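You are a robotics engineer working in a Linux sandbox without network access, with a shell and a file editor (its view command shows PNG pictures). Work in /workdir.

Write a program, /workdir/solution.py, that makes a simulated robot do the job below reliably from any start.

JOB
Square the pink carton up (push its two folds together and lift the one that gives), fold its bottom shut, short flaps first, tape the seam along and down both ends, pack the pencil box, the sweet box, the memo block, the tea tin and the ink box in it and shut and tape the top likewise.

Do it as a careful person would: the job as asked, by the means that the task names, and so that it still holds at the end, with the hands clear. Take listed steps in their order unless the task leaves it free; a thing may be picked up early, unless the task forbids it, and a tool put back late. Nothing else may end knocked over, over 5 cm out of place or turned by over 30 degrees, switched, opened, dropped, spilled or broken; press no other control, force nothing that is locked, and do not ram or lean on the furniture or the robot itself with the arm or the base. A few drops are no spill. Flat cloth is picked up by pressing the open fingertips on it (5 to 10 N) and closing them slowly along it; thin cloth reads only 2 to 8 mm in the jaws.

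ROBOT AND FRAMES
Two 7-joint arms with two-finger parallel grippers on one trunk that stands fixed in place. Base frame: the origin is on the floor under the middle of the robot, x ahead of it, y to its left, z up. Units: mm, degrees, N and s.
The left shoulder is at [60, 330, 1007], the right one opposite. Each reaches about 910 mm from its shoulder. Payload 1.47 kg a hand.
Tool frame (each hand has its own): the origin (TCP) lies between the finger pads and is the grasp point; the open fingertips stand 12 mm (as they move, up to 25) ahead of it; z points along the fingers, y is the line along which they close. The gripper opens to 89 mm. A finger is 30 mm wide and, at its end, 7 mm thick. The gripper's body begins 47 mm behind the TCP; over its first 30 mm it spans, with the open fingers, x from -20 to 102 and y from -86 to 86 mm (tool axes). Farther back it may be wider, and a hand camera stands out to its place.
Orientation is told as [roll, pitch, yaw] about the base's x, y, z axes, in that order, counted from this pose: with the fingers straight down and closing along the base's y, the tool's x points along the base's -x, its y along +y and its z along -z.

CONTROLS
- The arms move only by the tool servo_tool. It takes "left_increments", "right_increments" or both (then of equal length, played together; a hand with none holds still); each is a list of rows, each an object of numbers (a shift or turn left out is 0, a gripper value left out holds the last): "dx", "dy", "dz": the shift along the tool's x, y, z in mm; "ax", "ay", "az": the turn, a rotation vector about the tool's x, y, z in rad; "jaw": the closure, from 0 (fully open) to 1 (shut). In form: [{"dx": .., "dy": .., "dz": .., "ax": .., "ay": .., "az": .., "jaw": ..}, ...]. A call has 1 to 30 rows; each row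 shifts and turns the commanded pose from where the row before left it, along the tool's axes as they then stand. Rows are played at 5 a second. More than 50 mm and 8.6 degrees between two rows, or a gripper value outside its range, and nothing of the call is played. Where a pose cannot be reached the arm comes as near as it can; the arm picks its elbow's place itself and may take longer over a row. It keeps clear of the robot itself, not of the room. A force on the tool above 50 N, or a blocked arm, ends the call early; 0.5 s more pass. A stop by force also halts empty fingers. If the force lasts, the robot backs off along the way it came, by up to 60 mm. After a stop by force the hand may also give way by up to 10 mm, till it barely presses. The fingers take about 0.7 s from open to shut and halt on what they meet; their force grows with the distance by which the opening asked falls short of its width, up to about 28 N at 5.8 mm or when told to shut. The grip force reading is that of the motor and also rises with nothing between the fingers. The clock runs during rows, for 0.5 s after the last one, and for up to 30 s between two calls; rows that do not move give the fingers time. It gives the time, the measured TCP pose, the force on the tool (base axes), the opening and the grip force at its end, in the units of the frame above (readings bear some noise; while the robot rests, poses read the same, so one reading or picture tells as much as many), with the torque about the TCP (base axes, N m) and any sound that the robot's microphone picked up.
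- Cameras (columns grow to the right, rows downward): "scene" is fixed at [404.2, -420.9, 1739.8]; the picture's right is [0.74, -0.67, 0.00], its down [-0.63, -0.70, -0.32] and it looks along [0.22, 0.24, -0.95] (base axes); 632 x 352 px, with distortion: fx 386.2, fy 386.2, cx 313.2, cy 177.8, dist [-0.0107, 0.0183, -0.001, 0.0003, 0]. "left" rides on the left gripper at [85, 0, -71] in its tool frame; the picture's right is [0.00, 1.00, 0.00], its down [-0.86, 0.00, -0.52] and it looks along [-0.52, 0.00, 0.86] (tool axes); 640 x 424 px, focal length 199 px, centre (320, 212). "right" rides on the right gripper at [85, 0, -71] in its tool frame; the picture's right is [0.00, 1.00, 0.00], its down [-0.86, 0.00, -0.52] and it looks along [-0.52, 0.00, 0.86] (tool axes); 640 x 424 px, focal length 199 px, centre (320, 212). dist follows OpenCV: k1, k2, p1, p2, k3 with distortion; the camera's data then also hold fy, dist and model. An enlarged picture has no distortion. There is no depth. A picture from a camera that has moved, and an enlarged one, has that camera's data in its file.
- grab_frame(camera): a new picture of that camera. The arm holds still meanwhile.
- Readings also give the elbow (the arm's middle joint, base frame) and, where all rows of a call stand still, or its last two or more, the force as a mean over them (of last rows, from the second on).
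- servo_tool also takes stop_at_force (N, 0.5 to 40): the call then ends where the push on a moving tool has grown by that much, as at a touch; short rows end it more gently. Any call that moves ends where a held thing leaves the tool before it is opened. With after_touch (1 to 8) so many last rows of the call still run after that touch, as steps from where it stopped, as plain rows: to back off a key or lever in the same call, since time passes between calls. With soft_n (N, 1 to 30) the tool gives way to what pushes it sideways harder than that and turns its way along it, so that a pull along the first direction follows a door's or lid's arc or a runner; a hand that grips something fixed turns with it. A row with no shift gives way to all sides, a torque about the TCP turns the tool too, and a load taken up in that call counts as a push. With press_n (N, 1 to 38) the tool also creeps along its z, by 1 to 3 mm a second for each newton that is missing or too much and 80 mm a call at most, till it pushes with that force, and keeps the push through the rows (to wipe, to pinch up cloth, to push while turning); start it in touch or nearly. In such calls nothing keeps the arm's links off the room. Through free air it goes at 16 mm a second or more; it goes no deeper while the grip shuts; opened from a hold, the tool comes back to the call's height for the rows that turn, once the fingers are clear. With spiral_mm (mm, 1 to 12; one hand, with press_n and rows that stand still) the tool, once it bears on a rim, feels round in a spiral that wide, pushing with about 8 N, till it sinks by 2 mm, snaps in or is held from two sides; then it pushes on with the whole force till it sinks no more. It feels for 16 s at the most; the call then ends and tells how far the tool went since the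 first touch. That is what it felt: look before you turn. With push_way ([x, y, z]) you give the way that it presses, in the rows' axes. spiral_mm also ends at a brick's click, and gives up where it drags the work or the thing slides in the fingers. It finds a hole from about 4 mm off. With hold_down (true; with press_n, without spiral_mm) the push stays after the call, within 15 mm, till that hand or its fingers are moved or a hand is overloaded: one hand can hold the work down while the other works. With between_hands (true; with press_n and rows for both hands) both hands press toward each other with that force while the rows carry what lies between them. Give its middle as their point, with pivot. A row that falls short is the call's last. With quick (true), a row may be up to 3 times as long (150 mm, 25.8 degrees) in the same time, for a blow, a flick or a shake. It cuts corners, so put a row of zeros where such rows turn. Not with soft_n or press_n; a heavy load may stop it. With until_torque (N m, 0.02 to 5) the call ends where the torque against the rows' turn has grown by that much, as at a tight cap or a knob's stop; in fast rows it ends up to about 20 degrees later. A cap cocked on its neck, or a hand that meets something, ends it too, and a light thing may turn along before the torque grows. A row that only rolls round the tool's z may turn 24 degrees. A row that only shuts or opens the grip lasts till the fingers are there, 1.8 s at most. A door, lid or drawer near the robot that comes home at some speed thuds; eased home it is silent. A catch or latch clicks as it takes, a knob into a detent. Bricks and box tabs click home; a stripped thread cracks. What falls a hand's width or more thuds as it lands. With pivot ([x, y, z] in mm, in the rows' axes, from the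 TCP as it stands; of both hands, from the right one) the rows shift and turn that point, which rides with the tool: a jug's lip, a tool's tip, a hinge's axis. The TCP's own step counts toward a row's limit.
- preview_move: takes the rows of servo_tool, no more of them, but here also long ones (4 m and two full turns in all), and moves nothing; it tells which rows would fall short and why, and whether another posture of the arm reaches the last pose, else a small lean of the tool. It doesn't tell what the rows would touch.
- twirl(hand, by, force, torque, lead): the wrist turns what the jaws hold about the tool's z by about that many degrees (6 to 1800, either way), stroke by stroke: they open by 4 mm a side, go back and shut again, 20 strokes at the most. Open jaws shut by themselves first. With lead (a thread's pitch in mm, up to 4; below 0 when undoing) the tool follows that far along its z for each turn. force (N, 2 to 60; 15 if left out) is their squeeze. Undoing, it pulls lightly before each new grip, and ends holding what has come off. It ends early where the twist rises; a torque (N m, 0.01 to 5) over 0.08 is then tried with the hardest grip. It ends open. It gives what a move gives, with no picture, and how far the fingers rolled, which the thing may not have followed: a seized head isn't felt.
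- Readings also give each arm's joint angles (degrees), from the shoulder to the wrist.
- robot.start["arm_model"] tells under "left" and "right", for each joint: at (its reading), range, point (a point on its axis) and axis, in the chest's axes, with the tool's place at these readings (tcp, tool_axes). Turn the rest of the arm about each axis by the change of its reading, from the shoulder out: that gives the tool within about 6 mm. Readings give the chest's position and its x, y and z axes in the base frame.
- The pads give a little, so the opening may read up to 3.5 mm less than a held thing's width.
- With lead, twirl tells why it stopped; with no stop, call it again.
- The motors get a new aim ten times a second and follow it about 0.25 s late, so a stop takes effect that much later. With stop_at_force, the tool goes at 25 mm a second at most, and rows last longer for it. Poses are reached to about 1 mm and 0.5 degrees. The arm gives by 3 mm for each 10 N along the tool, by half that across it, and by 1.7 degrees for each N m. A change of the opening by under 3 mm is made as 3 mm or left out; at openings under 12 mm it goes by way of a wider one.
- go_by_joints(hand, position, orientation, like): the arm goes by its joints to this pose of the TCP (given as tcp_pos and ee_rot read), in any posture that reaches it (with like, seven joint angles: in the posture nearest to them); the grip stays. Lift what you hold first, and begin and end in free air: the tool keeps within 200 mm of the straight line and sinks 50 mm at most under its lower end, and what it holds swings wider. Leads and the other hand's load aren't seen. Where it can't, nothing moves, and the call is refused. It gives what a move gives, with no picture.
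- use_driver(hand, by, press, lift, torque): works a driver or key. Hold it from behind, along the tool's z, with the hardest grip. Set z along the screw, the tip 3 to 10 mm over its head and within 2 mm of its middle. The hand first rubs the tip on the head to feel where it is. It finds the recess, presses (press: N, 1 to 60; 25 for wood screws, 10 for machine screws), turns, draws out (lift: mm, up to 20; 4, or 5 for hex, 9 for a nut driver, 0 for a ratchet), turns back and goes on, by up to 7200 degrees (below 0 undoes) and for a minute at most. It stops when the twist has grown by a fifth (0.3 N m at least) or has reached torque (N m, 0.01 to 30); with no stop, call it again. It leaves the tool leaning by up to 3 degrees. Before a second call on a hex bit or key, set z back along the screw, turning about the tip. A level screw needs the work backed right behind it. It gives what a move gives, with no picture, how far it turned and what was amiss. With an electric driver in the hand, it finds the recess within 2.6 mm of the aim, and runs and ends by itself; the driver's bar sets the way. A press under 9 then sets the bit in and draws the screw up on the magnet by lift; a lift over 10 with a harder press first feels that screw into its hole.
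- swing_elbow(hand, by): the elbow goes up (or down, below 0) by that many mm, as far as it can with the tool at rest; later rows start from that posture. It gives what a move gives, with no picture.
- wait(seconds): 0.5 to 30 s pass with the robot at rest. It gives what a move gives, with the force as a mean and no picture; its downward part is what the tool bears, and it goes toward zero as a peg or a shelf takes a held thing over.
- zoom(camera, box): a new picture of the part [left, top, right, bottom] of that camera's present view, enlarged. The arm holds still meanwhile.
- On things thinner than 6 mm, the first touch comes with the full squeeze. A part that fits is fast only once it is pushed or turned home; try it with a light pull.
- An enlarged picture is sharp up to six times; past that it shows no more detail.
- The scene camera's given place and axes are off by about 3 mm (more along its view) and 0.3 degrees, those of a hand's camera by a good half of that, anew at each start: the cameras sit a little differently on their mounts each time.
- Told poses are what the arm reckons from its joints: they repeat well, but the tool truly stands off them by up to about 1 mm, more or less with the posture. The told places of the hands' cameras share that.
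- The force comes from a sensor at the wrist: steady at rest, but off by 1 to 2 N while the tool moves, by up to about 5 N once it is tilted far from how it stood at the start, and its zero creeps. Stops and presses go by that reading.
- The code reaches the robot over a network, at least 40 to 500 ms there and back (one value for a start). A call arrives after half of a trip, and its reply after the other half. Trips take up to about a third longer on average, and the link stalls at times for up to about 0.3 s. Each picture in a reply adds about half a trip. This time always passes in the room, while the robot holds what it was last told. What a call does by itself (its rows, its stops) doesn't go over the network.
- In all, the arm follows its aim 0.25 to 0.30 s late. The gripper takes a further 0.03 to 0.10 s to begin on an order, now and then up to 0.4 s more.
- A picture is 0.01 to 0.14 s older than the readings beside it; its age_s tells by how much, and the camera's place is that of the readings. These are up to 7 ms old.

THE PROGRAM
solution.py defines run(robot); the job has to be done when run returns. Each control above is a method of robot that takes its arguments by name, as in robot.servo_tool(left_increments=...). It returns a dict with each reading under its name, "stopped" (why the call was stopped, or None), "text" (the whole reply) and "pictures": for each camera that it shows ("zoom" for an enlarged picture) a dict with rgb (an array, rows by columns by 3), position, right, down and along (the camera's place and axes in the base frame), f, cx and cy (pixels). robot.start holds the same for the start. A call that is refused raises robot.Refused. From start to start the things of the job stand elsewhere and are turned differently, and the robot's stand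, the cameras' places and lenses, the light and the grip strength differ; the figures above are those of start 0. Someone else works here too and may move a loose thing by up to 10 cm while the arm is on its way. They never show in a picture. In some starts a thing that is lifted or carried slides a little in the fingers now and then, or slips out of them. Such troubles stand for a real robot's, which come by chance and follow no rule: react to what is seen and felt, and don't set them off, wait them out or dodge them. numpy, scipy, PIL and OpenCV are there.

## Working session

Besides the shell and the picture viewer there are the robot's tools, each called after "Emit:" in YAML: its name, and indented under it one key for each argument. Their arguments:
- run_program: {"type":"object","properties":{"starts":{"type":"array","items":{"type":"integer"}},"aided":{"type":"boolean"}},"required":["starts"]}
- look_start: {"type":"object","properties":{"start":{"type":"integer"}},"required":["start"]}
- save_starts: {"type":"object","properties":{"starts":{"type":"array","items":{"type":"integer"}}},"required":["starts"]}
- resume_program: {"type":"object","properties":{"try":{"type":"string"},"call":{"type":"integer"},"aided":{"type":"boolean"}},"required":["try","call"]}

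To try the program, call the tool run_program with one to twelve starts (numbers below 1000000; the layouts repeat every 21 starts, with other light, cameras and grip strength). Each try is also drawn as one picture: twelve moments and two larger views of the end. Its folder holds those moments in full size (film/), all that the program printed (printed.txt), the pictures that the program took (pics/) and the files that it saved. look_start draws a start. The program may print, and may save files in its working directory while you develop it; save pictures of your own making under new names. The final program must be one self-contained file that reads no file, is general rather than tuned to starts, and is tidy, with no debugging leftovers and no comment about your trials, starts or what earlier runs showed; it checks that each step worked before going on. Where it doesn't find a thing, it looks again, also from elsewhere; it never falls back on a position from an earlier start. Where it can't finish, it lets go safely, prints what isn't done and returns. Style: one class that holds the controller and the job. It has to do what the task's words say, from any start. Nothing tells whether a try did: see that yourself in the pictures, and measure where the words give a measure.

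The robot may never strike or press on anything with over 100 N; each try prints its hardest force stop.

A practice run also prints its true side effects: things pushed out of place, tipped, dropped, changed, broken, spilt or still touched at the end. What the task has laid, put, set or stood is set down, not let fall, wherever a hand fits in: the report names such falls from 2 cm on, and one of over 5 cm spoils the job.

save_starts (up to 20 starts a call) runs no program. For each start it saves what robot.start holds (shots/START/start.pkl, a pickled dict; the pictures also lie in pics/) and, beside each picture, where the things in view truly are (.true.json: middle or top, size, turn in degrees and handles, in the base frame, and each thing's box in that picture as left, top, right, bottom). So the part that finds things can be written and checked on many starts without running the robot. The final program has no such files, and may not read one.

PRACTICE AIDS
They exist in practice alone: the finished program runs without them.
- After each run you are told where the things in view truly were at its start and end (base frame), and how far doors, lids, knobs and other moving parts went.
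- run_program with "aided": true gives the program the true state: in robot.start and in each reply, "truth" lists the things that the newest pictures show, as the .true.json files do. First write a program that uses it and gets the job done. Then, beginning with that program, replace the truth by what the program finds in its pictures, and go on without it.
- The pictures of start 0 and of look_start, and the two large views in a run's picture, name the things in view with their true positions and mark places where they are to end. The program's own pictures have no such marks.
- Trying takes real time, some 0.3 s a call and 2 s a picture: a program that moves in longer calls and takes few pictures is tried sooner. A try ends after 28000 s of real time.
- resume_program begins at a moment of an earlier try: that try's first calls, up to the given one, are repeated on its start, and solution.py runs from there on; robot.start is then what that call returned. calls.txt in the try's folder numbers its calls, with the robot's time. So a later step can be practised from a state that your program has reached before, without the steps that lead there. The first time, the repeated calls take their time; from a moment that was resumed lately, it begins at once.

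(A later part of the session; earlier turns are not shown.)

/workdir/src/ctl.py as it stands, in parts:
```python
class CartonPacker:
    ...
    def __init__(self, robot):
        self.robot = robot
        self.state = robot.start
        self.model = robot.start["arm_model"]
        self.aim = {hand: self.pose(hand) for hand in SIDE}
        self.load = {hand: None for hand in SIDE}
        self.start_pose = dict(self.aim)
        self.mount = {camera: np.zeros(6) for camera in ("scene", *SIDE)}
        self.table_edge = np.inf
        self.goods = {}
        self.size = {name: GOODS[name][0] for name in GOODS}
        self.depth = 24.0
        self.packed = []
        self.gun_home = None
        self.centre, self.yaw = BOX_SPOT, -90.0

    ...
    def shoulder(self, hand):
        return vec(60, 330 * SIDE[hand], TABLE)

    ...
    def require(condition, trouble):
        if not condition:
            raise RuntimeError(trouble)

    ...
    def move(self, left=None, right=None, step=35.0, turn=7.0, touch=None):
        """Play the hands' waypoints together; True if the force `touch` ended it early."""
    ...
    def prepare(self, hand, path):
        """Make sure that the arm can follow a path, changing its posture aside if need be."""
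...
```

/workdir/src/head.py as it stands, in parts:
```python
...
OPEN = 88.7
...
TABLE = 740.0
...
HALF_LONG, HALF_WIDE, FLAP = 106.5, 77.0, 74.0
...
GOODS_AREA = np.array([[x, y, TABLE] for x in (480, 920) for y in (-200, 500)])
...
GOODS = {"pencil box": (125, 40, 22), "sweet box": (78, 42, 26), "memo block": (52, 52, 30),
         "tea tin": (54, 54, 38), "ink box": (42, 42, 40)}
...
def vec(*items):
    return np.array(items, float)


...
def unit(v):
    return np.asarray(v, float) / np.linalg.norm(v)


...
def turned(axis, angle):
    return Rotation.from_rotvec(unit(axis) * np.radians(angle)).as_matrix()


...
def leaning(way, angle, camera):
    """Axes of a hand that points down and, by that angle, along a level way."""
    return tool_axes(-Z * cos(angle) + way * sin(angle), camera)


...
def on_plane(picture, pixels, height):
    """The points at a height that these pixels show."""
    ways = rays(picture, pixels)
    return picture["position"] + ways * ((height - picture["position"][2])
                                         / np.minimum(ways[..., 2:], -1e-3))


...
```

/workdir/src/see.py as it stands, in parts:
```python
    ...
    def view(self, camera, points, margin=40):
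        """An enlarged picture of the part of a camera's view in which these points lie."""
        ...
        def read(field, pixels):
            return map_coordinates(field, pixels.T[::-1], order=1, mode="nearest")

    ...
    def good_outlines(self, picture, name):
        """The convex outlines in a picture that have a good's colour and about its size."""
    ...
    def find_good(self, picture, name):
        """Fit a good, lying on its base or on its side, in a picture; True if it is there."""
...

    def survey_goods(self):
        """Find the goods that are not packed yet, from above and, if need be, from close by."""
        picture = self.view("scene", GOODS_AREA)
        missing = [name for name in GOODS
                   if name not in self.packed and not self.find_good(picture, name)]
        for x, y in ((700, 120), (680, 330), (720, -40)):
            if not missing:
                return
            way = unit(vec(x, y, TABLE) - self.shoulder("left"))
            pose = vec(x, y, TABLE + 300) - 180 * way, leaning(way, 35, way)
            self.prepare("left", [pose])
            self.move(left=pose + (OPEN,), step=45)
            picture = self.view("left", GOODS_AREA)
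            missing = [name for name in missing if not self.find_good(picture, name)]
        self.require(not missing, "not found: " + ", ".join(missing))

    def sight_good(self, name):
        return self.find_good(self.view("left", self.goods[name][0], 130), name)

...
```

```bash
cd /workdir && sed -n 400,763p src/job.py; cat src/tail.py; cat dev/b.sh; cat dev/l.sh
```

```text
    def fold_long_flaps(self, level, rest):
        def pose(hand, angle, gap=0, radius=50):
            # A flap that leans out is met at its edge, and by the fingers' side.
            radius += np.interp(angle, (-50, -30), (12, 0))
            return self.flap_pose(hand, HALF_WIDE, level + LONG_HINGE, angle,
                                  np.interp(angle, (-30, 0), (45, 30)), gap, radius)

        start = pose("left", rest, 25), pose("right", rest, 25)
        self.move(left=[raised(start[0], 70) + (44,), start[0]],
                  right=[raised(start[1], 70) + (44,), start[1]])
        self.move(**{hand: [pose(hand, angle) for angle in np.linspace(rest, 90, 14)]
                     + [pose(hand, 90, -8)] for hand in SIDE}, step=8)
        self.wait(4)
        self.move(**{hand: [pose(hand, angle) for angle in (80, 65, 50, 35)] + [pose(hand, 35, 50)]
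                     for hand in SIDE}, step=12)

    def splay_long_flaps(self):
        """Bend the long top flaps outward, to make room for the hand."""
        def pose(hand, angle, gap=0, radius=55):
            return self.flap_pose(hand, HALF_WIDE, ON_BOTTOM + LONG_HINGE, angle, 20, gap, radius, -1)

        self.move(**{hand: [pose(hand, 0, -20, 130) + (44,), pose(hand, 0, 12, 100),
                            pose(hand, 0, 12)] for hand in SIDE})
        self.move(**{hand: [pose(hand, angle) for angle in np.linspace(0, -SPLAY / 0.6, 10)]
                     for hand in SIDE}, step=10)
        self.wait(6)
        self.move(**{hand: [pose(hand, angle) for angle in (-65, -50, -35)] + [pose(hand, -35, 0, 130)]
                     for hand in SIDE}, step=15)

    def swing_to(self, yaw, level, splay):
        """Pinch the long flap on the near or right side and slide the carton round by it."""
        def pinch(share, back=0):
            out = heading(self.yaw + (yaw - self.yaw) * share - 90)
            board = Z * cos(splay) + out * sin(splay)
            centre = self.centre + (BOX_SPOT - self.centre) * share
            point = centre + HALF_WIDE * out + (level + LONG_HINGE) * Z + (54 + back) * board
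            return point, tool_axes(-board, np.cross(Z, out))

        arc = [pinch(share) for share in np.linspace(0, 1, 12)]
        entry, leave = raised(pinch(0, 60), 40), raised(pinch(1, 60), 40)
        self.prepare("right", [entry] + arc + [leave])
        self.move(left=self.rest_pose("left"), right=entry + (50,), step=45)
        self.move(right=[pinch(0, 60), arc[0]], step=20)
        self.require(1.5 < self.jaws("right", 0) < 8, "the flap was missed")
        self.move(right=arc, step=12, turn=5)
        self.jaws("right", 44)
        self.move(right=[pinch(1, 60), leave], step=25)
        self.centre, self.yaw = BOX_SPOT, yaw

    def shut(self, level, splay):
        """Fold the flaps that point up, the short ones first."""
        if self.yaw > -50:
            self.look_at_box(level, 0, -splay)
            self.swing_to(-90.0, level, splay)
        self.look_at_box(level, 0, -splay)
        self.fold_short_flaps(level)
        self.look_at_box(level, 90, -splay)
        self.swing_to(SEAM_YAW, level, splay)
        self.look_at_box(level, 90, -splay)
        self.fold_long_flaps(level, -splay)

    # ------------------------------------------------------------------ taping

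    @staticmethod
    def gun_grip(frame, origin, grip):
        """The hand's pose on the handle of a gun that has these axes and origin."""
        return origin + frame @ vec(grip[0], 0, grip[1]), frame @ leaning(X, grip[2], X)

    def gun_axes(self, lean):
        """The gun's axes over the seam, its handle leaning toward the robot's end."""
        travel = -heading(self.yaw)
        head, side = -Z * cos(lean) - travel * sin(lean), np.cross(Z, travel)
        return np.column_stack([head, np.cross(side, head), side])

    def roller_at(self, point, lean):
        """The hand's pose that puts the roller at a point."""
        frame = self.gun_axes(lean)
        return self.gun_grip(frame, point - frame @ ROLLER, self.grip)

    def lying_grip(self, middle, yaw):
        return self.gun_grip(turned(Z, yaw), middle + GUN_HEIGHT * Z, self.grip)

    def take_gun(self):
        self.grip = GUN_GRIP
        for _ in range(4):
            found = self.find_gun()
            for _ in range(3):
                above = raised(self.lying_grip(*found), 140)
                self.prepare("right", [above, raised(above, -140)])
                self.move(right=above, step=45)
                self.settle("right")
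                expected, found = found, self.sight_gun(*found)
                if found is None or np.linalg.norm(found[0] - expected[0]) < 25:
                    break
            if found is None:
                continue
            grip = self.lying_grip(*found)
            self.move(right=[raised(grip, 70) + (49,), raised(grip, 55)])
            if not self.move(right=grip, step=5, touch=6) and 17 < self.jaws("right", 0) < 27:
                seen = self.sight_grip()
                if seen is not None and np.abs(seen - GUN_GRIP).max() < 7:
                    self.load["right"] = "tape gun"
                    self.grip_error = seen - GUN_GRIP
                    self.gun_home = self.gun_home or found
                    self.move(right=[raised(grip, 20), raised(grip, 130)], step=22)
                    return
            self.jaws("right", 49)
            self.move(right=raised(grip, 140))
        raise RuntimeError("the tape gun could not be taken")

    def check_grip(self):
        """Follow the gun as it slides in the fingers; it must still be held well."""
        seen = self.sight_grip()
        self.require(seen is not None, "the tape gun is not seen in the hand")
        self.grip = seen - self.grip_error
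        self.require((np.abs(self.grip - GUN_GRIP) < (14, 8, 7)).all(), "the tape gun has slid")

    def return_gun(self):
        self.move(right=raised(self.lying_grip(*self.gun_home), 130), step=25)
        seen = self.sight_grip()
        self.grip = self.grip if seen is None else seen - self.grip_error
        grip = self.lying_grip(*self.gun_home)
        self.move(right=[raised(grip, 130), raised(grip, 25)], step=22)
        self.move(right=raised(grip, -4), step=3, touch=5)
        self.require(not self.lost("right"), "a held thing slipped out")
        self.load["right"] = None
        self.jaws("right", 49)
        self.move(right=[raised(grip, 60), raised(grip, 200)])
        return True

    def seam(self, level, k, height, across=0.0):
        """A point by its place along the seam toward the robot, over the top, and to the left."""
        return (self.centre - k * heading(self.yaw) + across * heading(self.yaw + 90)
                + (level + LONG_HINGE + 1.5 + height) * Z)

    def gauge_gun(self):
        """Beside the carton: weigh the gun at both leans, and feel its length on the table."""
        aside = vec(*self.seam(0, -60, 0, -230)[:2], TABLE + ROLLER_RADIUS)
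        self.move(right=self.roller_at(aside + 150 * Z, 55), step=25)
        leant = self.force("right")
        self.move(right=self.roller_at(aside + 70 * Z, 3), step=25)
        self.gun_tare = self.force("right"), leant
        self.settle("right")
        self.check_grip()
        self.move(right=self.roller_at(aside + 20 * Z, 3), step=15)
        self.require(self.move(right=self.roller_at(aside - 12 * Z, 3), step=2, touch=2.5),
                     "the tape gun did not touch the table")
        longer = self.pose("right")[0][2] - self.roller_at(aside, 3)[0][2] + 1
        self.grip, self.grip_error = self.grip - longer * X, self.grip_error + longer * X
        self.move(right=self.roller_at(aside + 60 * Z, 3))
        self.settle("right")
        self.drift = np.zeros(3)

    def roller_force(self, lean):
        """The force on the roller: the reading less that of the gun in free air."""
        upright, leant = self.gun_tare
        force = self.force("right") - upright - (leant - upright) * (lean - 3) / 52
        self.require(np.linalg.norm(force) < 18 and 17 < self.opening("right") < 28,
                     "the tape gun is caught")
        return force

    def press_roller(self, point, lean, normal, push, learn=True):
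        """Bring the roller to a point of a surface, and learn from the force where that lies."""
        frame = self.gun_axes(lean)
        give = frame @ (GUN_GIVE * (normal @ frame))
        self.move(right=self.roller_at(point + self.drift - push * give, lean), step=4, turn=2)
        excess = self.roller_force(lean) @ normal - push
        if learn and (excess > 0 or self.opening("right") < 24):
            self.drift = self.drift + normal * (normal @ give) * np.clip(0.9 * excess, -3, 4)
        return push + excess

    def meet_surface(self, point, lean, normal, push):
        for _ in range(12):
            if abs(self.press_roller(point, lean, normal, push) - push) < 1.3:
                return
        raise RuntimeError("the roller does not bear on the carton")

    def run_tape(self, level):
        """Run the tape up the far end, along the seam and down the near end, and cut it."""
        along, end = heading(self.yaw), HALF_LONG + 1.5 + ROLLER_RADIUS
        place = partial(self.seam, level)

        def gun(k, height, lean, across=0.0):
            return self.roller_at(place(k, height, across) + self.drift, lean)

        def hold(height, opening=62):
            """The left fingers astride the seam, one on each long flap."""
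            return tip_at(place(50, height), leaning(heading(self.yaw - 30), 35, Z), -16, 62) + (opening,)

        def anchor(height, across=58):
            """The left fingers beside the tape's way."""
            return tip_at(place(10, height, across), leaning(heading(self.yaw - 90), 55, Z), -16, 62)

        self.gauge_gun()
        self.prepare("left", [hold(130)[:2], hold(0)[:2], anchor(50, 90), anchor(0)])
        self.move(left=[hold(130, 80), hold(44, 80)])
        self.move(left=[hold(30, 75), hold(15, 66), hold(0), hold(-13)], step=5)
        self.require(self.force("left")[2] > 8, "the long flaps were missed")

        self.move(right=[gun(-end - 22, -55, 3, -170), gun(-end - 22, -55, 3), gun(-end - 10, -55, 3)])
        self.check_grip()
        self.drift = 5 * along
        self.meet_surface(place(-end, -55), 3, along, WALL_PUSH)
        for height in (-42, -29, -16, -4):
            self.press_roller(place(-end, height), 3, along, WALL_PUSH)
        self.move(right=[gun(11 - end, 7.5, 3), gun(18 - end, 7.5, 3)], step=2)
        for k in (-100, -92, -80, -65):
            self.press_roller(place(k, ROLLER_RADIUS), 3, Z, TOP_PUSH)

        # The tape holds the flaps by now, and the left hand makes way.
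        self.move(left=[hold(30), anchor(50, 90), anchor(15)], step=20)
        self.move(left=anchor(-12), step=3)
        self.meet_surface(place(-65, ROLLER_RADIUS), 3, Z, TOP_PUSH)
        for k, lean in zip(np.linspace(-50, 96, 11), np.linspace(8, 55, 11)):
            self.press_roller(place(k, ROLLER_RADIUS), lean, Z, TOP_PUSH)
        while self.press_roller(place(k, ROLLER_RADIUS), 55, Z, TOP_PUSH, learn=False) > 2.5:
            self.require(k < end + 15, "the roller did not pass the near edge")
            k += 2
        self.drift = self.drift - along * (k + 10 - end)
        self.meet_surface(place(end, -4), 55, -along, WALL_PUSH)
        for height in (-15, -28, -41, -55):
            self.press_roller(place(end, height), 55, -along, WALL_PUSH)
        # Tilting the gun up brings the blade to the wall.
        self.move(right=gun(end - 5, -52, 35), turn=2)
        self.move(right=gun(end + 8, -52, 30), step=3, turn=2)
        self.move(right=[gun(end + 40, -50, 30), gun(end + 30, 0, 25, -170), gun(0, 40, 3, -260)],
                  step=25)
        self.move(left=[anchor(10), anchor(80, 120)], step=15)

    def back_off(self):
        """Lift both hands clear from wherever they are, and draw them toward their places of rest."""
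        for hand in SIDE:
            position, axes = self.pose(hand)
            if self.load[hand] == "tape gun":
                frame = axes @ leaning(X, self.grip[2], X).T
                roller = position + frame @ (ROLLER - self.grip[0] * X)
                position = position + 15 * unit((roller - self.centre) * (1, 1, 0))
            high = vec(*position[:2], max(position[2] + 90, TABLE + 280))
            aside = high + 0.6 * (self.rest_pose(hand)[0] - high) * (1, 1, 0)
            for point in (position, high, aside):
                with suppress(RuntimeError):
                    self.move(**{hand: (point, axes)}, step=15)

    def tape(self, level):
        for _ in range(4):
            self.look_at_box(level, 90, 53)
            self.move(left=self.rest_pose("left"), step=45)
            try:
                self.take_gun()
                self.run_tape(level)
            except RuntimeError as trouble:
                print("Taping is begun again:", trouble)
                self.load["right"] = None if self.lost("right") else self.load["right"]
                self.back_off()
            while not (self.load["right"] and self.carry("right", self.return_gun)):
                self.take_gun()
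            self.go_to_rest()
            if self.is_taped(level):
                return
        raise RuntimeError("the tape does not lie as it should")

    # ----------------------------------------------------------------- packing

    def in_carton(self, u, v, height=0.0):
        return self.centre + turned(Z, self.yaw) @ vec(u, v, height)

    def push_aside(self, name, hand_place, push):
        """Shut the fingers beside a good that was just set down, and slide it along the floor."""
        way = unit(self.in_carton(*push) - self.centre)
        camera = self.aim["left"][1][:, 0]
        start = self.in_carton(*hand_place, 20) - way * (self.size[name][1] / 2 + 12)

        def finger(forward, lift, lean):
            return tip_at(start + forward * way + lift * Z, leaning(way, lean, camera), opening=0)

        above, end = self.size[name][2] - 2, np.linalg.norm(push) + 5.5
        self.move(left=(vec(*self.aim["left"][0][:2], finger(0, above, 0)[0][2]), self.aim["left"][1]),
                  step=10)
        self.jaws("left", 0)
        self.move(left=finger(0, above, -10), step=10)
        if not self.move(left=finger(0, 0, -10), step=5, touch=4):
            self.move(left=finger(end, 0, 10), step=6, touch=8)
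            self.move(left=finger(end - 12, 0, 5), step=6)

    def pack_one(self, name, crowded):
        """Put a good in its place; in a `crowded` carton, on what lies in the middle if need be."""
        place, hand_place, push = PACKING[name]
        # The camera stands out from the hand, toward the side of the carton that has room for it.
        side = (1, 0) if name == "pencil box" else (0, -np.sign(hand_place[1]))
        way = self.in_carton(*side) - self.centre
        offset = np.subtract(hand_place, place[:2]) @ side
        height = max(self.size[name][2] - 26, 20 * abs(side[1]) - place[2])

        def after(grasp):
            pose = self.grasp_pose(name, self.in_carton(*place), grasp._replace(way=way))
            over = raised(pose, 178 - place[2])
            return [(over[0] + (200 - hand_place[1]) * heading(self.yaw + 90), over[1]), over, pose]

        grasp = self.choose_grasp(name, after, (0,), offset, height)
        staging = [vec(x, self.table_edge - 45, TABLE) for x in (640, 560, 710)]
        if grasp is None:
            return self.park(name, staging)
        origin = self.goods[name][0]
        if not self.pick(name, grasp, after):
            return False
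        beside, over, pose = after(grasp)
        self.move(left=[raised(self.aim["left"], 60), beside, over], step=30)
        self.move(left=raised(pose, 130 - place[2]), step=16)
        early = self.lower(pose)
        if early > 12 and crowded:
            pose = pose[0] - place[0] * heading(self.yaw), pose[1]
            self.move(left=[over, raised(pose, 130 - place[2])], step=16)
            early, push = self.lower(pose), None
        fits = early < (97 - place[2] - self.size[name][2] if crowded else 12)
        if fits:
            self.let_go(self.size[name][1] + 7)
            self.packed.append(name)
            if push:
                self.push_aside(name, hand_place, push)
        self.move(left=[raised(self.aim["left"], 30), over], step=15)
        self.move(left=raised(beside, 20), step=35)
        if not fits:
            spots = [spot for spot in [origin] + staging if self.room_for(name, spot, 0) > 5]
            self.stand_at(name, (spots + [origin])[0], grasp)
        return fits

    def pack(self):
        self.look_at_box(ON_BOTTOM, 0, 0)
        self.splay_long_flaps()
        self.look_at_box(ON_BOTTOM, 0, -SPLAY)
        self.go_to_rest()
        for name in GOODS:
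            for attempt in range(8):
                if name in self.packed or self.carry("left", self.pack_one, name, attempt > 1):
                    continue
                self.look_at_box(ON_BOTTOM, 0, -SPLAY)
                self.go_to_rest()
                self.survey_goods()
            self.require(name in self.packed, f"the {name} could not be packed")

    # ----------------------------------------------------------------- the job

    def steps_of_job(self):
        return [
            ("check the cameras", self.calibrate),
            ("move the goods aside", self.clear_table),
            ("square the carton up", self.square_up),
            ("stand it bottom up", self.stand_bottom_up),
            ("fold the bottom shut", lambda: self.shut(ON_FLAPS, 0)),
            ("tape the bottom", lambda: self.tape(ON_FLAPS)),
            ("turn it upright", self.turn_upright),
            ("pack the goods", self.pack),
            ("fold the top shut", lambda: self.shut(ON_BOTTOM, SPLAY)),
            ("tape the top", lambda: self.tape(ON_BOTTOM)),
        ]

    def work(self):
        self.go_to_rest()
        for _, step in self.steps_of_job():
            step()
        self.watch(self.centre, self.sides())


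def run(robot):
    CartonPacker(robot).work()
#!/bin/bash
# b.sh 'CFG dict'  -> development build;  b.sh final -> final build
cd /workdir
if [ "$1" = final ]; then cat src/head.py src/ctl.py src/see.py src/job.py src/tail.py > solution.py
else { cat src/head.py src/ctl.py src/see.py src/job.py; cat dev/model.py dev/over.py; [ -n "$2" ] && cat dev/$2; echo "CFG = dict($1)"; } > solution.py; fi
python3 -m py_compile solution.py
#!/bin/bash
# l.sh [run|last] [from-pattern]: compact log
d=$( [ -z "$1" -o "$1" = last ] && ls -d /workdir/runs/* | tail -1 || ls -d /workdir/runs/$1* )
sed -n "/${2:-.}/,/${3:-@@@}/p" $d/log.txt | sed 's/ L\[-\?[01], -\?[01], -\?[01]\]//; s/ R\[-\?[01], -\?[01], -\?[01]\]//; s/, /,/g; s/the held thing left the tool.*/held/' | grep -vE '^[0-9]+ t[0-9]+ [a-z_]+:[0-9]+ [LRlrw]+ w[0-9]+/[0-9]+$' | grep -v '^ *[~^]*$' | { [ -n "$P" ] && cat || grep -vE '^     k|press_roller:'; } | cut -c1-${W:-150}
```

```bash
cd /workdir && cat dev/over.py
```

```text
# ======================================================== development overlay
import inspect, pickle, sys, time, traceback
LOG = open("log.txt", "w", buffering=1)
JOINTS = open("joints.txt", "w", buffering=1)
def log(*a): print(*a, file=LOG)
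def r0(v): return [int(round(x)) for x in v]
SKIP = {"move", "play", "call", "jaws", "wait", "jump", "grab", "snap", "<lambda>", "<dictcomp>", "<listcomp>"}

class Spy:
    def __init__(s, robot):
        s.r, s.n, s.start, s.Refused, s.truth, s.quiet = robot, CFG.get("call", 0), dict(robot.start), robot.Refused, {}, False
        s.start.setdefault("arm_model", MODEL)
        s.note(robot.start)
        if "call" in CFG: s.start["pictures"] = {c: s.grab_frame(camera=c)["pictures"][c] for c in ("scene", "left", "right")}
    def note(s, out):
        for t in out.get("truth") or []: s.truth[t["name"]] = t
    def __getattr__(s, name):
        f = getattr(s.r, name)
        def call(**kw):
            fr = inspect.currentframe().f_back
            while fr.f_code.co_name in SKIP: fr = fr.f_back
            where = f"{fr.f_code.co_name}:{fr.f_lineno}"
            try: out = f(**kw)
            except s.Refused as e:
                log("REFUSED", where, name, str(e)[:300]); s.n += 1; raise
            s.n += 1; s.note(out)
            if name in ("servo_tool", "wait", "go_by_joints"):
                txt = out["text"]; extra = ""
                for line in txt.split("\n"):
                    if re.search("heard|out of reach|short|near|itself", line): extra += " | " + line.strip().replace("hand out of reach, approached as far as the arm can", "OOR")[:110]
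                print(s.n, where, r0(out["left_joint angles"]), r0(out["right_joint angles"]), r0(out["left_tcp_pos"]), r0(out["right_tcp_pos"]), file=JOINTS)
                hands = "".join(k[0].upper() for k in kw if k.endswith("increments")) or kw.get("hand", "w")[0]
                log(f"{s.n} t{out['t']:.0f} {where} {hands} L{r0(out['left_wrist_force'])} R{r0(out['right_wrist_force'])} w{out['left_grip_width']:.0f}/{out['right_grip_width']:.0f}"
                    + (" STOP " + re.sub("stopped in |the force on the tool changed by as much.*", "", out["stopped"])[:70] if out["stopped"] else "") + extra)
            return out
        return call

class Dev(CartonPacker):
    def __init__(s, robot):
        super().__init__(Spy(robot)); s.k = 0; s.truth = s.robot.truth
    def snap(s, name, cams=("scene", "left", "right"), at=None, half=230):
        s.k += 1; pics = {}
        for cam in cams:
            out = s.robot.grab_frame(camera=cam); pics[cam] = out["pictures"][cam]
        if at is not None:
            p = pics.get("scene") or s.scenecam
            d = at - np.array(p["position"]); z = d @ np.array(p["along"])
            u, v, h = p["cx"] + p["f"] * (d @ np.array(p["right"])) / z, p["cy"] + p["f"] * (d @ np.array(p["down"])) / z, p["f"] * half / z
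            box = [int(max(0, u - h * 1.3)), int(max(0, v - h)), int(min(631, u + h * 1.3)), int(min(351, v + h))]
            pics["zoom"] = s.robot.zoom(camera="scene", box=box)["pictures"]["zoom"]
        if "scene" in pics: s.scenecam = pics["scene"]
        tag = f"{s.k:02d}{name}"
        for cam, p in pics.items():
            if cam != "scene" or at is None: cv2.imwrite(f"{tag}_{cam[0]}.png", p["rgb"][..., ::-1])
        meta = {c: {k: v for k, v in p.items() if k != "rgb"} for c, p in pics.items()}
        pickle.dump(dict(cams=meta, truth=dict(s.truth), centre=s.centre, yaw=s.yaw, goods=dict(s.goods),
                         poses={h: s.pose(h) for h in SIDE}), open(tag + ".pkl", "wb"))
        log("  >", tag, s.brief())
    def brief(s):
        T = s.truth; o = ""
        if "pink carton" in T:
            t = T["pink carton"]; o += f"front{r0(t['centre'])} yaw{t['yaw']:.0f} tilt{t['tilt']:.0f} "
        if "pink carton inside" in T: o += f"in{r0(T['pink carton inside']['top'])} "
        if "pink carton left wall" in T: o += f"tube{T['pink carton left wall']['now']:.0f} "
        for end in ("bottom", "top"):
            o += end[0].upper() + "[" + " ".join(f"{w[0]}{T[n]['now']:.0f}" for w in ("left", "right", "front", "back") if (n := f"pink carton {w} {end} flap") in T) + "] "
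        return o
    def peek(s, name): s.snap(name, ("scene",), at=s.centre + 90 * Z)

    def mount_error(s, pictures):
        s.k += 1; pickle.dump(pictures, open(f"cal{s.k}.pkl", "wb"))
        e = super().mount_error(pictures); log("  mount", np.round(e, 2)); return e
    def view(s, camera, points, margin=40):
        p = super().view(camera, points, margin); s.k += 1
        fr = inspect.currentframe().f_back
        while fr.f_code.co_name in ("pink_sight", "fit_carton", "<listcomp>"): fr = fr.f_back
        tag = f"v{s.k:03d}_{fr.f_code.co_name}_{camera[0]}"; s.tag = tag
        cv2.imwrite(tag + ".png", p["rgb"][..., ::-1])
        args = {k: v for k, v in fr.f_locals.items() if k in ("name", "level", "short", "long", "middle", "yaw", "angle")}
        pickle.dump(dict(cam={k: p[k] for k in ("position", "right", "down", "along", "f", "cx", "cy")}, truth=dict(s.truth), args=args,
                         centre=s.centre, yaw=s.yaw, poses={h: s.pose(h) for h in SIDE}, goods=dict(s.goods), edge=s.table_edge, packed=list(s.packed)), open(tag + ".pkl", "wb"))
        return p

class Checked(Dev):
    """Runs on the real vision, and logs its error where the truth is given."""
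    def good_error(s, name):
        if name not in s.goods: return name[:3] + " MISSED"
        o = f"{name[:3]}{r0(s.goods[name][0][:2])}{s.goods[name][1]:.0f}" + "!side" * (s.size[name] != GOODS[name])
        if name in s.truth:
            t = s.truth[name]; e = s.goods[name][0][:2] - t["centre"][:2]
            o += f" e{r0(e)}{wrap(s.goods[name][1] - t['yaw'], 90) * (name != 'tea tin'):.0f}" + f" tilt{t['tilt']}" * (t["tilt"] > 5)
        return o
    def survey_goods(s):
        try: super().survey_goods()
        finally: log("  >", s.tag, "edge", s.table_edge, *[s.good_error(name) for name in GOODS if name not in s.packed])
    def sight_good(s, name):
        seen = super().sight_good(name); log("  >", s.tag, s.good_error(name), "" if seen else "MISSED"); return seen
    def front(s):
        t = s.truth["pink carton"]; return vec(*t["centre"][:2], TABLE), t["yaw"]
    def find_flat(s):
        got = super().find_flat(); o = ""
        if "pink carton" in s.truth: m, y = s.front(); o = f"e{r0((got[0] - m)[:2])}{got[1] - y:.1f}"
        log("  >", s.tag, r0(got[0][:2]), round(got[1]), o); return got
    def sight_tube(s, *a):
        got = super().sight_tube(*a); o = ""
        if "pink carton" in s.truth: m, y = s.front(); o = f"e{r0((got[0] - m)[:2])}{got[1] - y:.1f} {got[2] - s.truth['pink carton left wall']['now']:.1f}"
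        log("  >", s.tag, r0(got[0][:2]), round(got[1]), "tube", round(got[2]), o, f"q{s.agreement:.2f}"); return got
    def sight_box(s, *a):
        got = super().sight_box(*a); o = ""
        if "pink carton" in s.truth:
            front, y = s.front(); yaw = s.yaw + wrap(y - s.yaw, 180); n = heading(yaw + 90); c = front + HALF_WIDE * n * np.sign(n @ (s.centre - front))
            o = f"e{r0((s.centre - c)[:2])}{s.yaw - yaw:.1f} " + s.brief()[s.brief().find("tube"):]
        log("  >", s.tag, r0(s.centre[:2]), round(s.yaw), r0(got), o, f"q{s.agreement:.2f}"); return got
    def gun_seen(s, p):
        got = super().gun_seen(p); t = s.truth.get("blue tape gun")
        log("  >", s.tag, got and (r0(got[0][:2]), round(got[1])), got and t and f"e{r0(got[0][:2] - t['handles'][0][:2])}{got[1] - t['yaw']:.1f}"); return got
    def sight_grip(s):
        got = super().sight_grip(); t = s.truth.get("blue tape gun"); o = ""
        if t:
            p, R = s.pose("right"); G = R @ leaning(X, GUN_SLANT, X).T; g = vec(40, 0, 4)
            o = f"true handle {r0(G.T @ (t['handles'][0] - p) + g)} centre {r0(G.T @ (t['centre'] - p) + g - vec(94, 17.5, 0))}"
        log("  >", s.tag, None if got is None else np.round(got, 1), o); return got
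    def press_roller(s, point, lean, normal, push, learn=True):
        f = super().press_roller(point, lean, normal, push, learn); a = heading(s.yaw)
        log(f"     k{-(point - s.centre) @ a:.0f} z{point[2]:.0f} lean{lean:.0f} f{f:.1f} drift {-s.drift @ a:.1f} {s.drift[2]:.1f} w{s.opening('right'):.1f}"); return f
    def tape_runs(s, *a):
        got = super().tape_runs(*a); log("  >", s.tag, "tape", got); return got

_print = print
def print(*a, **k):
    if "file" not in k: _print("  !!", *a, file=LOG)
    _print(*a, **k)

def run(robot):
    d = Checked(robot)
    try:
        if "setup" in CFG: CFG["setup"](d)
        if not CFG.get("from"): d.go_to_rest()
        for i, (name, step) in enumerate(d.steps_of_job()):
            if CFG.get("from", 0) <= i <= CFG.get("to", 99):
                log(f"== STAGE {i} {name} after call {d.robot.n}  centre {r0(d.centre)} yaw {d.yaw:.0f}")
                step()
        d.watch(d.centre, d.sides()); d.snap("end", at=d.centre + 90 * Z)
        log("== DONE"); print("DONE")
    except Exception as e:
        log(traceback.format_exc()[-900:]); print("FAILED", repr(e))
        d.snap("fail", at=d.centre + 90 * Z)
```

```bash
cd /workdir && python3 - <<'EOF'
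import re
p='src/see.py'; s=open(p).read()
a=s.index('    def survey_goods(self):'); b=s.index('    def sight_good(self, name):')
s=s[:a]+'''    def look_down(self, point, height=300):
        """The left camera's picture of the table round a point."""
        way = unit((point - self.shoulder("left")) * (1, 1, 0))
        pose = point + height * Z - 130 * way, leaning(way, 35, way)
        self.prepare("left", [pose])
        self.move(left=pose + (OPEN,), step=45)
        return self.view("left", point, 260)

    def survey_goods(self):
        """Find the goods that are not packed yet, from above and, if need be, from close by."""
        picture = self.view("scene", GOODS_AREA)
        missing = [name for name in GOODS
                   if name not in self.packed and not self.find_good(picture, name)]
        for x, y in ((660, 140), (640, 330), (690, -40)):
            if missing:
                picture = self.look_down(vec(x, y, TABLE))
                missing = [name for name in missing if not self.find_good(picture, name)]
        for name in GOODS:
            if name in self.packed or self.flat:
                continue
            if name in missing or self.over_carton(self.goods[name][0]):
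                picture = self.look_down(self.centre, 340)
                if any(self.over_carton(on_plane(picture, outline.mean(axis=0), TABLE + 30))
                       for outline in self.good_outlines(picture, name)):
                    self.packed.append(name)
        missing = [name for name in missing if name not in self.packed]
        self.require(not missing, "not found: " + ", ".join(missing))

    def over_carton(self, point):
        u, v, _ = np.abs((point - self.centre) @ turned(Z, self.yaw))
        return u < HALF_LONG and v < HALF_WIDE

'''+s[b:]
open(p,'w').write(s)
p='src/ctl.py'; s=open(p).read()
s=s.replace('''        self.size = {name: GOODS[name][0] for name in GOODS}
        self.depth = 24.0
''','''        self.size = dict(GOODS)
        self.flat = None
''')
open(p,'w').write(s)
EOF
grep -n "self.depth" src/*.py; dev/b.sh 'to=3' && echo ok; nproc; free -g | head -2
```

```text
ok
2
               total        used        free      shared  buff/cache   available
Mem:               3           0           3           0           0           3
```

Emit:
run_program:
  starts: [0,1,3,4,5,6,7,8,9,10,11,15]
  aided: true

```text
start 0: the program ran to its end; ended at 333 s after 138 calls; force stops 0; side effects: none; picture: runs/042_start0/film.png
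truly, at the start (base frame, mm): pink carton middle [647.0, -247.0, 742.0], turned -104.0 degrees; pencil box middle [791.0, -51.0, 751.0], turned -111.0 degrees; pink carton inside top [604.0, -235.0, 818.0], turned -104.0 degrees; sweet box middle [639.0, 101.0, 753.0], turned 53.0 degrees; memo block middle [803.0, 141.0, 755.0], turned -12.0 degrees; tea tin middle [575.0, -3.0, 759.0], turned 157.0 degrees; ink box middle [678.0, -31.0, 760.0], turned 94.0 degrees; pink carton front bottom flap middle [561.0, -224.0, 742.0], turned to 0.0 degrees (shut 90.0, open 0.0); pink carton left bottom flap middle [573.0, -196.0, 748.0], turned to 0.0 degrees (shut 90.0, open 0.0); pink carton back bottom flap middle [524.0, -370.0, 751.0], turned to 0.0 degrees (shut 90.0, open 0.0); pink carton right bottom flap middle [520.0, -400.0, 744.0], turned to -0.0 degrees (shut 90.0, open 0.0); pink carton left wall middle [655.0, -217.0, 748.0], turned to 2.0 degrees (shut 90.0, open 0.0); pink carton back wall middle [610.0, -392.0, 751.0], turned to 178.0 degrees (shut 90.0, open 0.0); pink carton left top flap middle [737.0, -239.0, 748.0], turned to 0.0 degrees (shut 90.0, open 0.0); pink carton front top flap middle [733.0, -269.0, 742.0], turned to 0.0 degrees (shut 90.0, open 0.0); pink carton back top flap middle [696.0, -414.0, 751.0], turned to 0.0 degrees (shut 90.0, open 0.0)
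truly, at the end (base frame, mm): pink carton middle [633.0, -44.0, 742.0], turned -90.0 degrees; pencil box middle [730.0, 306.0, 751.0], turned -180.0 degrees; sweet box middle [551.0, 307.0, 753.0], turned 0.0 degrees; memo block middle [628.0, 307.0, 755.0], turned 0.0 degrees; tea tin middle [717.0, 220.0, 759.0], turned 139.0 degrees; ink box middle [562.0, 221.0, 760.0], turned 90.0 degrees; pink carton right wall middle [633.0, -149.0, 819.0], turned to 91.7 degrees (shut 90.0, open 0.0); pink carton right bottom flap middle [549.0, -150.0, 819.0], turned to 0.0 degrees (shut 90.0, open 0.0); pink carton right top flap middle [718.0, -148.0, 819.0], turned to -0.0 degrees (shut 90.0, open 0.0); pink carton back wall middle [633.0, -40.0, 895.0], turned to 88.3 degrees (shut 90.0, open 0.0); pink carton back bottom flap middle [544.0, -41.0, 895.0], turned to 0.0 degrees (shut 90.0, open 0.0); pink carton back top flap middle [721.0, -39.0, 895.0], turned to 0.0 degrees (shut 90.0, open 0.0); pink carton front bottom flap middle [544.0, -45.0, 742.0], turned to -0.0 degrees (shut 90.0, open 0.0); pink carton left wall middle [632.0, 65.0, 819.0], turned to 91.7 degrees (shut 90.0, open 0.0); pink carton left bottom flap middle [547.0, 64.0, 819.0], turned to 0.0 degrees (shut 90.0, open 0.0); pink carton left top flap middle [717.0, 65.0, 819.0], turned to 0.0 degrees (shut 90.0, open 0.0)
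truly, parts that move: pink carton front bottom flap turns from 90 (shut) to 0 (open) degrees: 0 at the start, 0 to 0 on the way, -0 at the end; pink carton left bottom flap turns from 90 (shut) to 0 (open) degrees: 0 at the start, 0 to 0 on the way, 0 at the end; pink carton back bottom flap turns from 90 (shut) to 0 (open) degrees: 0 at the start, 0 to 0 on the way, 0 at the end; pink carton right bottom flap turns from 90 (shut) to 0 (open) degrees: -0 at the start, -0 to -0 on the way, 0 at the end; pink carton left wall turns from 90 (shut) to 0 (open) degrees: 2 at the start, 2 to 135 on the way, 91.7 at the end; pink carton back wall turns from 90 (shut) to 0 (open) degrees: 178 at the start, 45 to 178 on the way, 88.3 at the end; pink carton left top flap turns from 90 (shut) to 0 (open) degrees: 0 at the start, 0 to 0 on the way, 0 at the end; pink carton front top flap turns from 90 (shut) to 0 (open) degrees: 0 at the start, 0 to 0 on the way, 0 at the end
FAILED RuntimeError('the left hand cannot reach its aim')

start 1: the program ran to its end; ended at 377 s after 151 calls; force stops 0; side effects: none; picture: runs/042_start1/film.png
truly, at the start (base frame, mm): pink carton middle [715.0, -222.0, 742.0], turned -104.0 degrees; pencil box middle [791.0, 21.0, 751.0], turned -71.0 degrees; pink carton inside top [671.0, -212.0, 818.0], turned -104.0 degrees; sweet box middle [642.0, 127.0, 753.0], turned 161.0 degrees; memo block middle [680.0, -34.0, 755.0], turned -134.0 degrees; tea tin middle [548.0, -8.0, 759.0], turned 79.0 degrees; ink box middle [731.0, 161.0, 760.0], turned 53.0 degrees; pink carton back bottom flap middle [592.0, -347.0, 751.0], turned to 0.0 degrees (shut 90.0, open 0.0); pink carton front bottom flap middle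 [628.0, -201.0, 742.0], turned to 0.0 degrees (shut 90.0, open 0.0); pink carton left bottom flap middle [639.0, -173.0, 748.0], turned to 0.0 degrees (shut 90.0, open 0.0); pink carton back wall middle [678.0, -368.0, 751.0], turned to 178.0 degrees (shut 90.0, open 0.0)
truly, at the end (base frame, mm): pink carton middle [534.0, -48.0, 866.0], turned -90.0 degrees; pencil box middle [730.0, 355.0, 751.0], turned 0.0 degrees; pink carton inside top [611.0, -49.0, 911.0], turned -90.0 degrees; sweet box middle [549.0, 352.0, 753.0], turned 180.0 degrees; memo block middle [628.0, 354.0, 755.0], turned -90.0 degrees; tea tin middle [717.0, 267.0, 759.0], turned 49.0 degrees; ink box middle [561.0, 269.0, 760.0], turned 90.0 degrees; pink carton right bottom flap middle [610.0, -155.0, 951.0], turned to -0.0 degrees (shut 90.0, open 0.0); pink carton left bottom flap middle [612.0, 59.0, 951.0], turned to 0.0 degrees (shut 90.0, open 0.0); pink carton left wall middle [612.0, 59.0, 866.0], turned to 90.5 degrees (shut 90.0, open 0.0); pink carton right wall middle [610.0, -155.0, 866.0], turned to 90.5 degrees (shut 90.0, open 0.0); pink carton front bottom flap middle [534.0, -48.0, 955.0], turned to 0.0 degrees (shut 90.0, open 0.0); pink carton back bottom flap middle [688.0, -48.0, 955.0], turned to 0.0 degrees (shut 90.0, open 0.0); pink carton left top flap middle [612.0, 59.0, 782.0], turned to 0.0 degrees (shut 90.0, open 0.0); pink carton back wall middle [688.0, -48.0, 866.0], turned to 89.5 degrees (shut 90.0, open 0.0); pink carton right top flap middle [610.0, -155.0, 782.0], turned to -0.0 degrees (shut 90.0, open 0.0)
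truly, parts that move: pink carton back bottom flap turns from 90 (shut) to 0 (open) degrees: 0 at the start, 0 to 0 on the way, 0 at the end; pink carton front bottom flap turns from 90 (shut) to 0 (open) degrees: 0 at the start, 0 to 0 on the way, 0 at the end; pink carton left bottom flap turns from 90 (shut) to 0 (open) degrees: 0 at the start, 0 to 0 on the way, 0 at the end; pink carton back wall turns from 90 (shut) to 0 (open) degrees: 178 at the start, 45 to 178 on the way, 89.5 at the end; pink carton left wall turns from 90 (shut) to 0 (open) degrees: 2 at the start, 2 to 92.9 on the way, 90.5 at the end; pink carton left top flap turns from 90 (shut) to 0 (open) degrees: 0 at the start, 0 to 0 on the way, 0 at the end; pink carton front top flap turns from 90 (shut) to 0 (open) degrees: 0 at the start, 0 to 0.7 on the way, 0.7 at the end; pink carton back top flap turns from 90 (shut) to 0 (open) degrees: 0 at the start, 0 to 0 on the way, 0 at the end
DONE

start 3: the program ran to its end; ended at 326 s after 133 calls; force stops 0; side effects: none; picture: runs/042_start3/film.png
truly, at the start (base frame, mm): pencil box middle [878.0, 153.0, 751.0], turned -119.0 degrees; pink carton inside top [672.0, -134.0, 818.0], turned -119.0 degrees; sweet box middle [631.0, 204.0, 753.0], turned -17.0 degrees; memo block middle [663.0, 45.0, 755.0], turned -126.0 degrees; tea tin middle [729.0, 253.0, 759.0], turned -3.0 degrees; ink box middle [556.0, 25.0, 760.0], turned 36.0 degrees; pink carton back bottom flap middle [561.0, -244.0, 751.0], turned to 0.0 degrees (shut 90.0, open 0.0); pink carton right bottom flap middle [550.0, -272.0, 744.0], turned to -0.0 degrees (shut 90.0, open 0.0); pink carton front bottom flap middle [633.0, -113.0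, 742.0], turned to 0.0 degrees (shut 90.0, open 0.0); pink carton back wall middle [639.0, -287.0, 751.0], turned to 178.0 degrees (shut 90.0, open 0.0); pink carton left bottom flap middle [651.0, -88.0, 748.0], turned to 0.0 degrees (shut 90.0, open 0.0); pink carton left wall middle [726.0, -129.0, 748.0], turned to 2.0 degrees (shut 90.0, open 0.0); pink carton back top flap middle [717.0, -330.0, 751.0], turned to 0.0 degrees (shut 90.0, open 0.0)
truly, at the end (base frame, mm): pink carton middle [533.0, -48.0, 866.0], turned -89.0 degrees; pencil box middle [727.0, 401.0, 751.0], turned -180.0 degrees; pink carton inside top [610.0, -47.0, 911.0], turned -89.0 degrees; sweet box middle [549.0, 402.0, 753.0], turned 0.0 degrees; tea tin middle [715.0, 316.0, 759.0], turned 1.0 degrees; ink box middle [560.0, 317.0, 760.0], turned 0.0 degrees; pink carton left bottom flap middle [609.0, 58.0, 951.0], turned to 0.0 degrees (shut 90.0, open 0.0); pink carton right bottom flap middle [612.0, -155.0, 951.0], turned to 0.0 degrees (shut 90.0, open 0.0); pink carton left wall middle [609.0, 58.0, 866.0], turned to 88.6 degrees (shut 90.0, open 0.0); pink carton right wall middle [612.0, -155.0, 866.0], turned to 88.6 degrees (shut 90.0, open 0.0); pink carton front bottom flap middle [533.0, -48.0, 955.0], turned to 0.0 degrees (shut 90.0, open 0.0); pink carton back bottom flap middle [687.0, -49.0, 955.0], turned to 0.0 degrees (shut 90.0, open 0.0); pink carton left top flap middle [609.0, 58.0, 782.0], turned to 0.0 degrees (shut 90.0, open 0.0); pink carton back wall middle [687.0, -49.0, 866.0], turned to 91.4 degrees (shut 90.0, open 0.0); pink carton right top flap middle [612.0, -155.0, 782.0], turned to -0.0 degrees (shut 90.0, open 0.0); pink carton front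 top flap middle [534.0, -48.0, 778.0], turned to 0.4 degrees (shut 90.0, open 0.0)
truly, parts that move: pink carton back bottom flap turns from 90 (shut) to 0 (open) degrees: 0 at the start, 0 to 0 on the way, 0 at the end; pink carton right bottom flap turns from 90 (shut) to 0 (open) degrees: -0 at the start, -0 to -0 on the way, 0 at the end; pink carton front bottom flap turns from 90 (shut) to 0 (open) degrees: 0 at the start, 0 to 0 on the way, 0 at the end; pink carton back wall turns from 90 (shut) to 0 (open) degrees: 178 at the start, 45 to 178 on the way, 91.4 at the end; pink carton left bottom flap turns from 90 (shut) to 0 (open) degrees: 0 at the start, 0 to 0 on the way, 0 at the end; pink carton left wall turns from 90 (shut) to 0 (open) degrees: 2 at the start, 2 to 135 on the way, 88.6 at the end; pink carton back top flap turns from 90 (shut) to 0 (open) degrees: 0 at the start, 0 to 0 on the way, 0 at the end; pink carton front top flap turns from 90 (shut) to 0 (open) degrees: 0 at the start, 0 to 0.4 on the way, 0.4 at the end
DONE

start 4: the program ran to its end; ended at 301 s after 124 calls; force stops 0; side effects: none; picture: runs/042_start4/film.png
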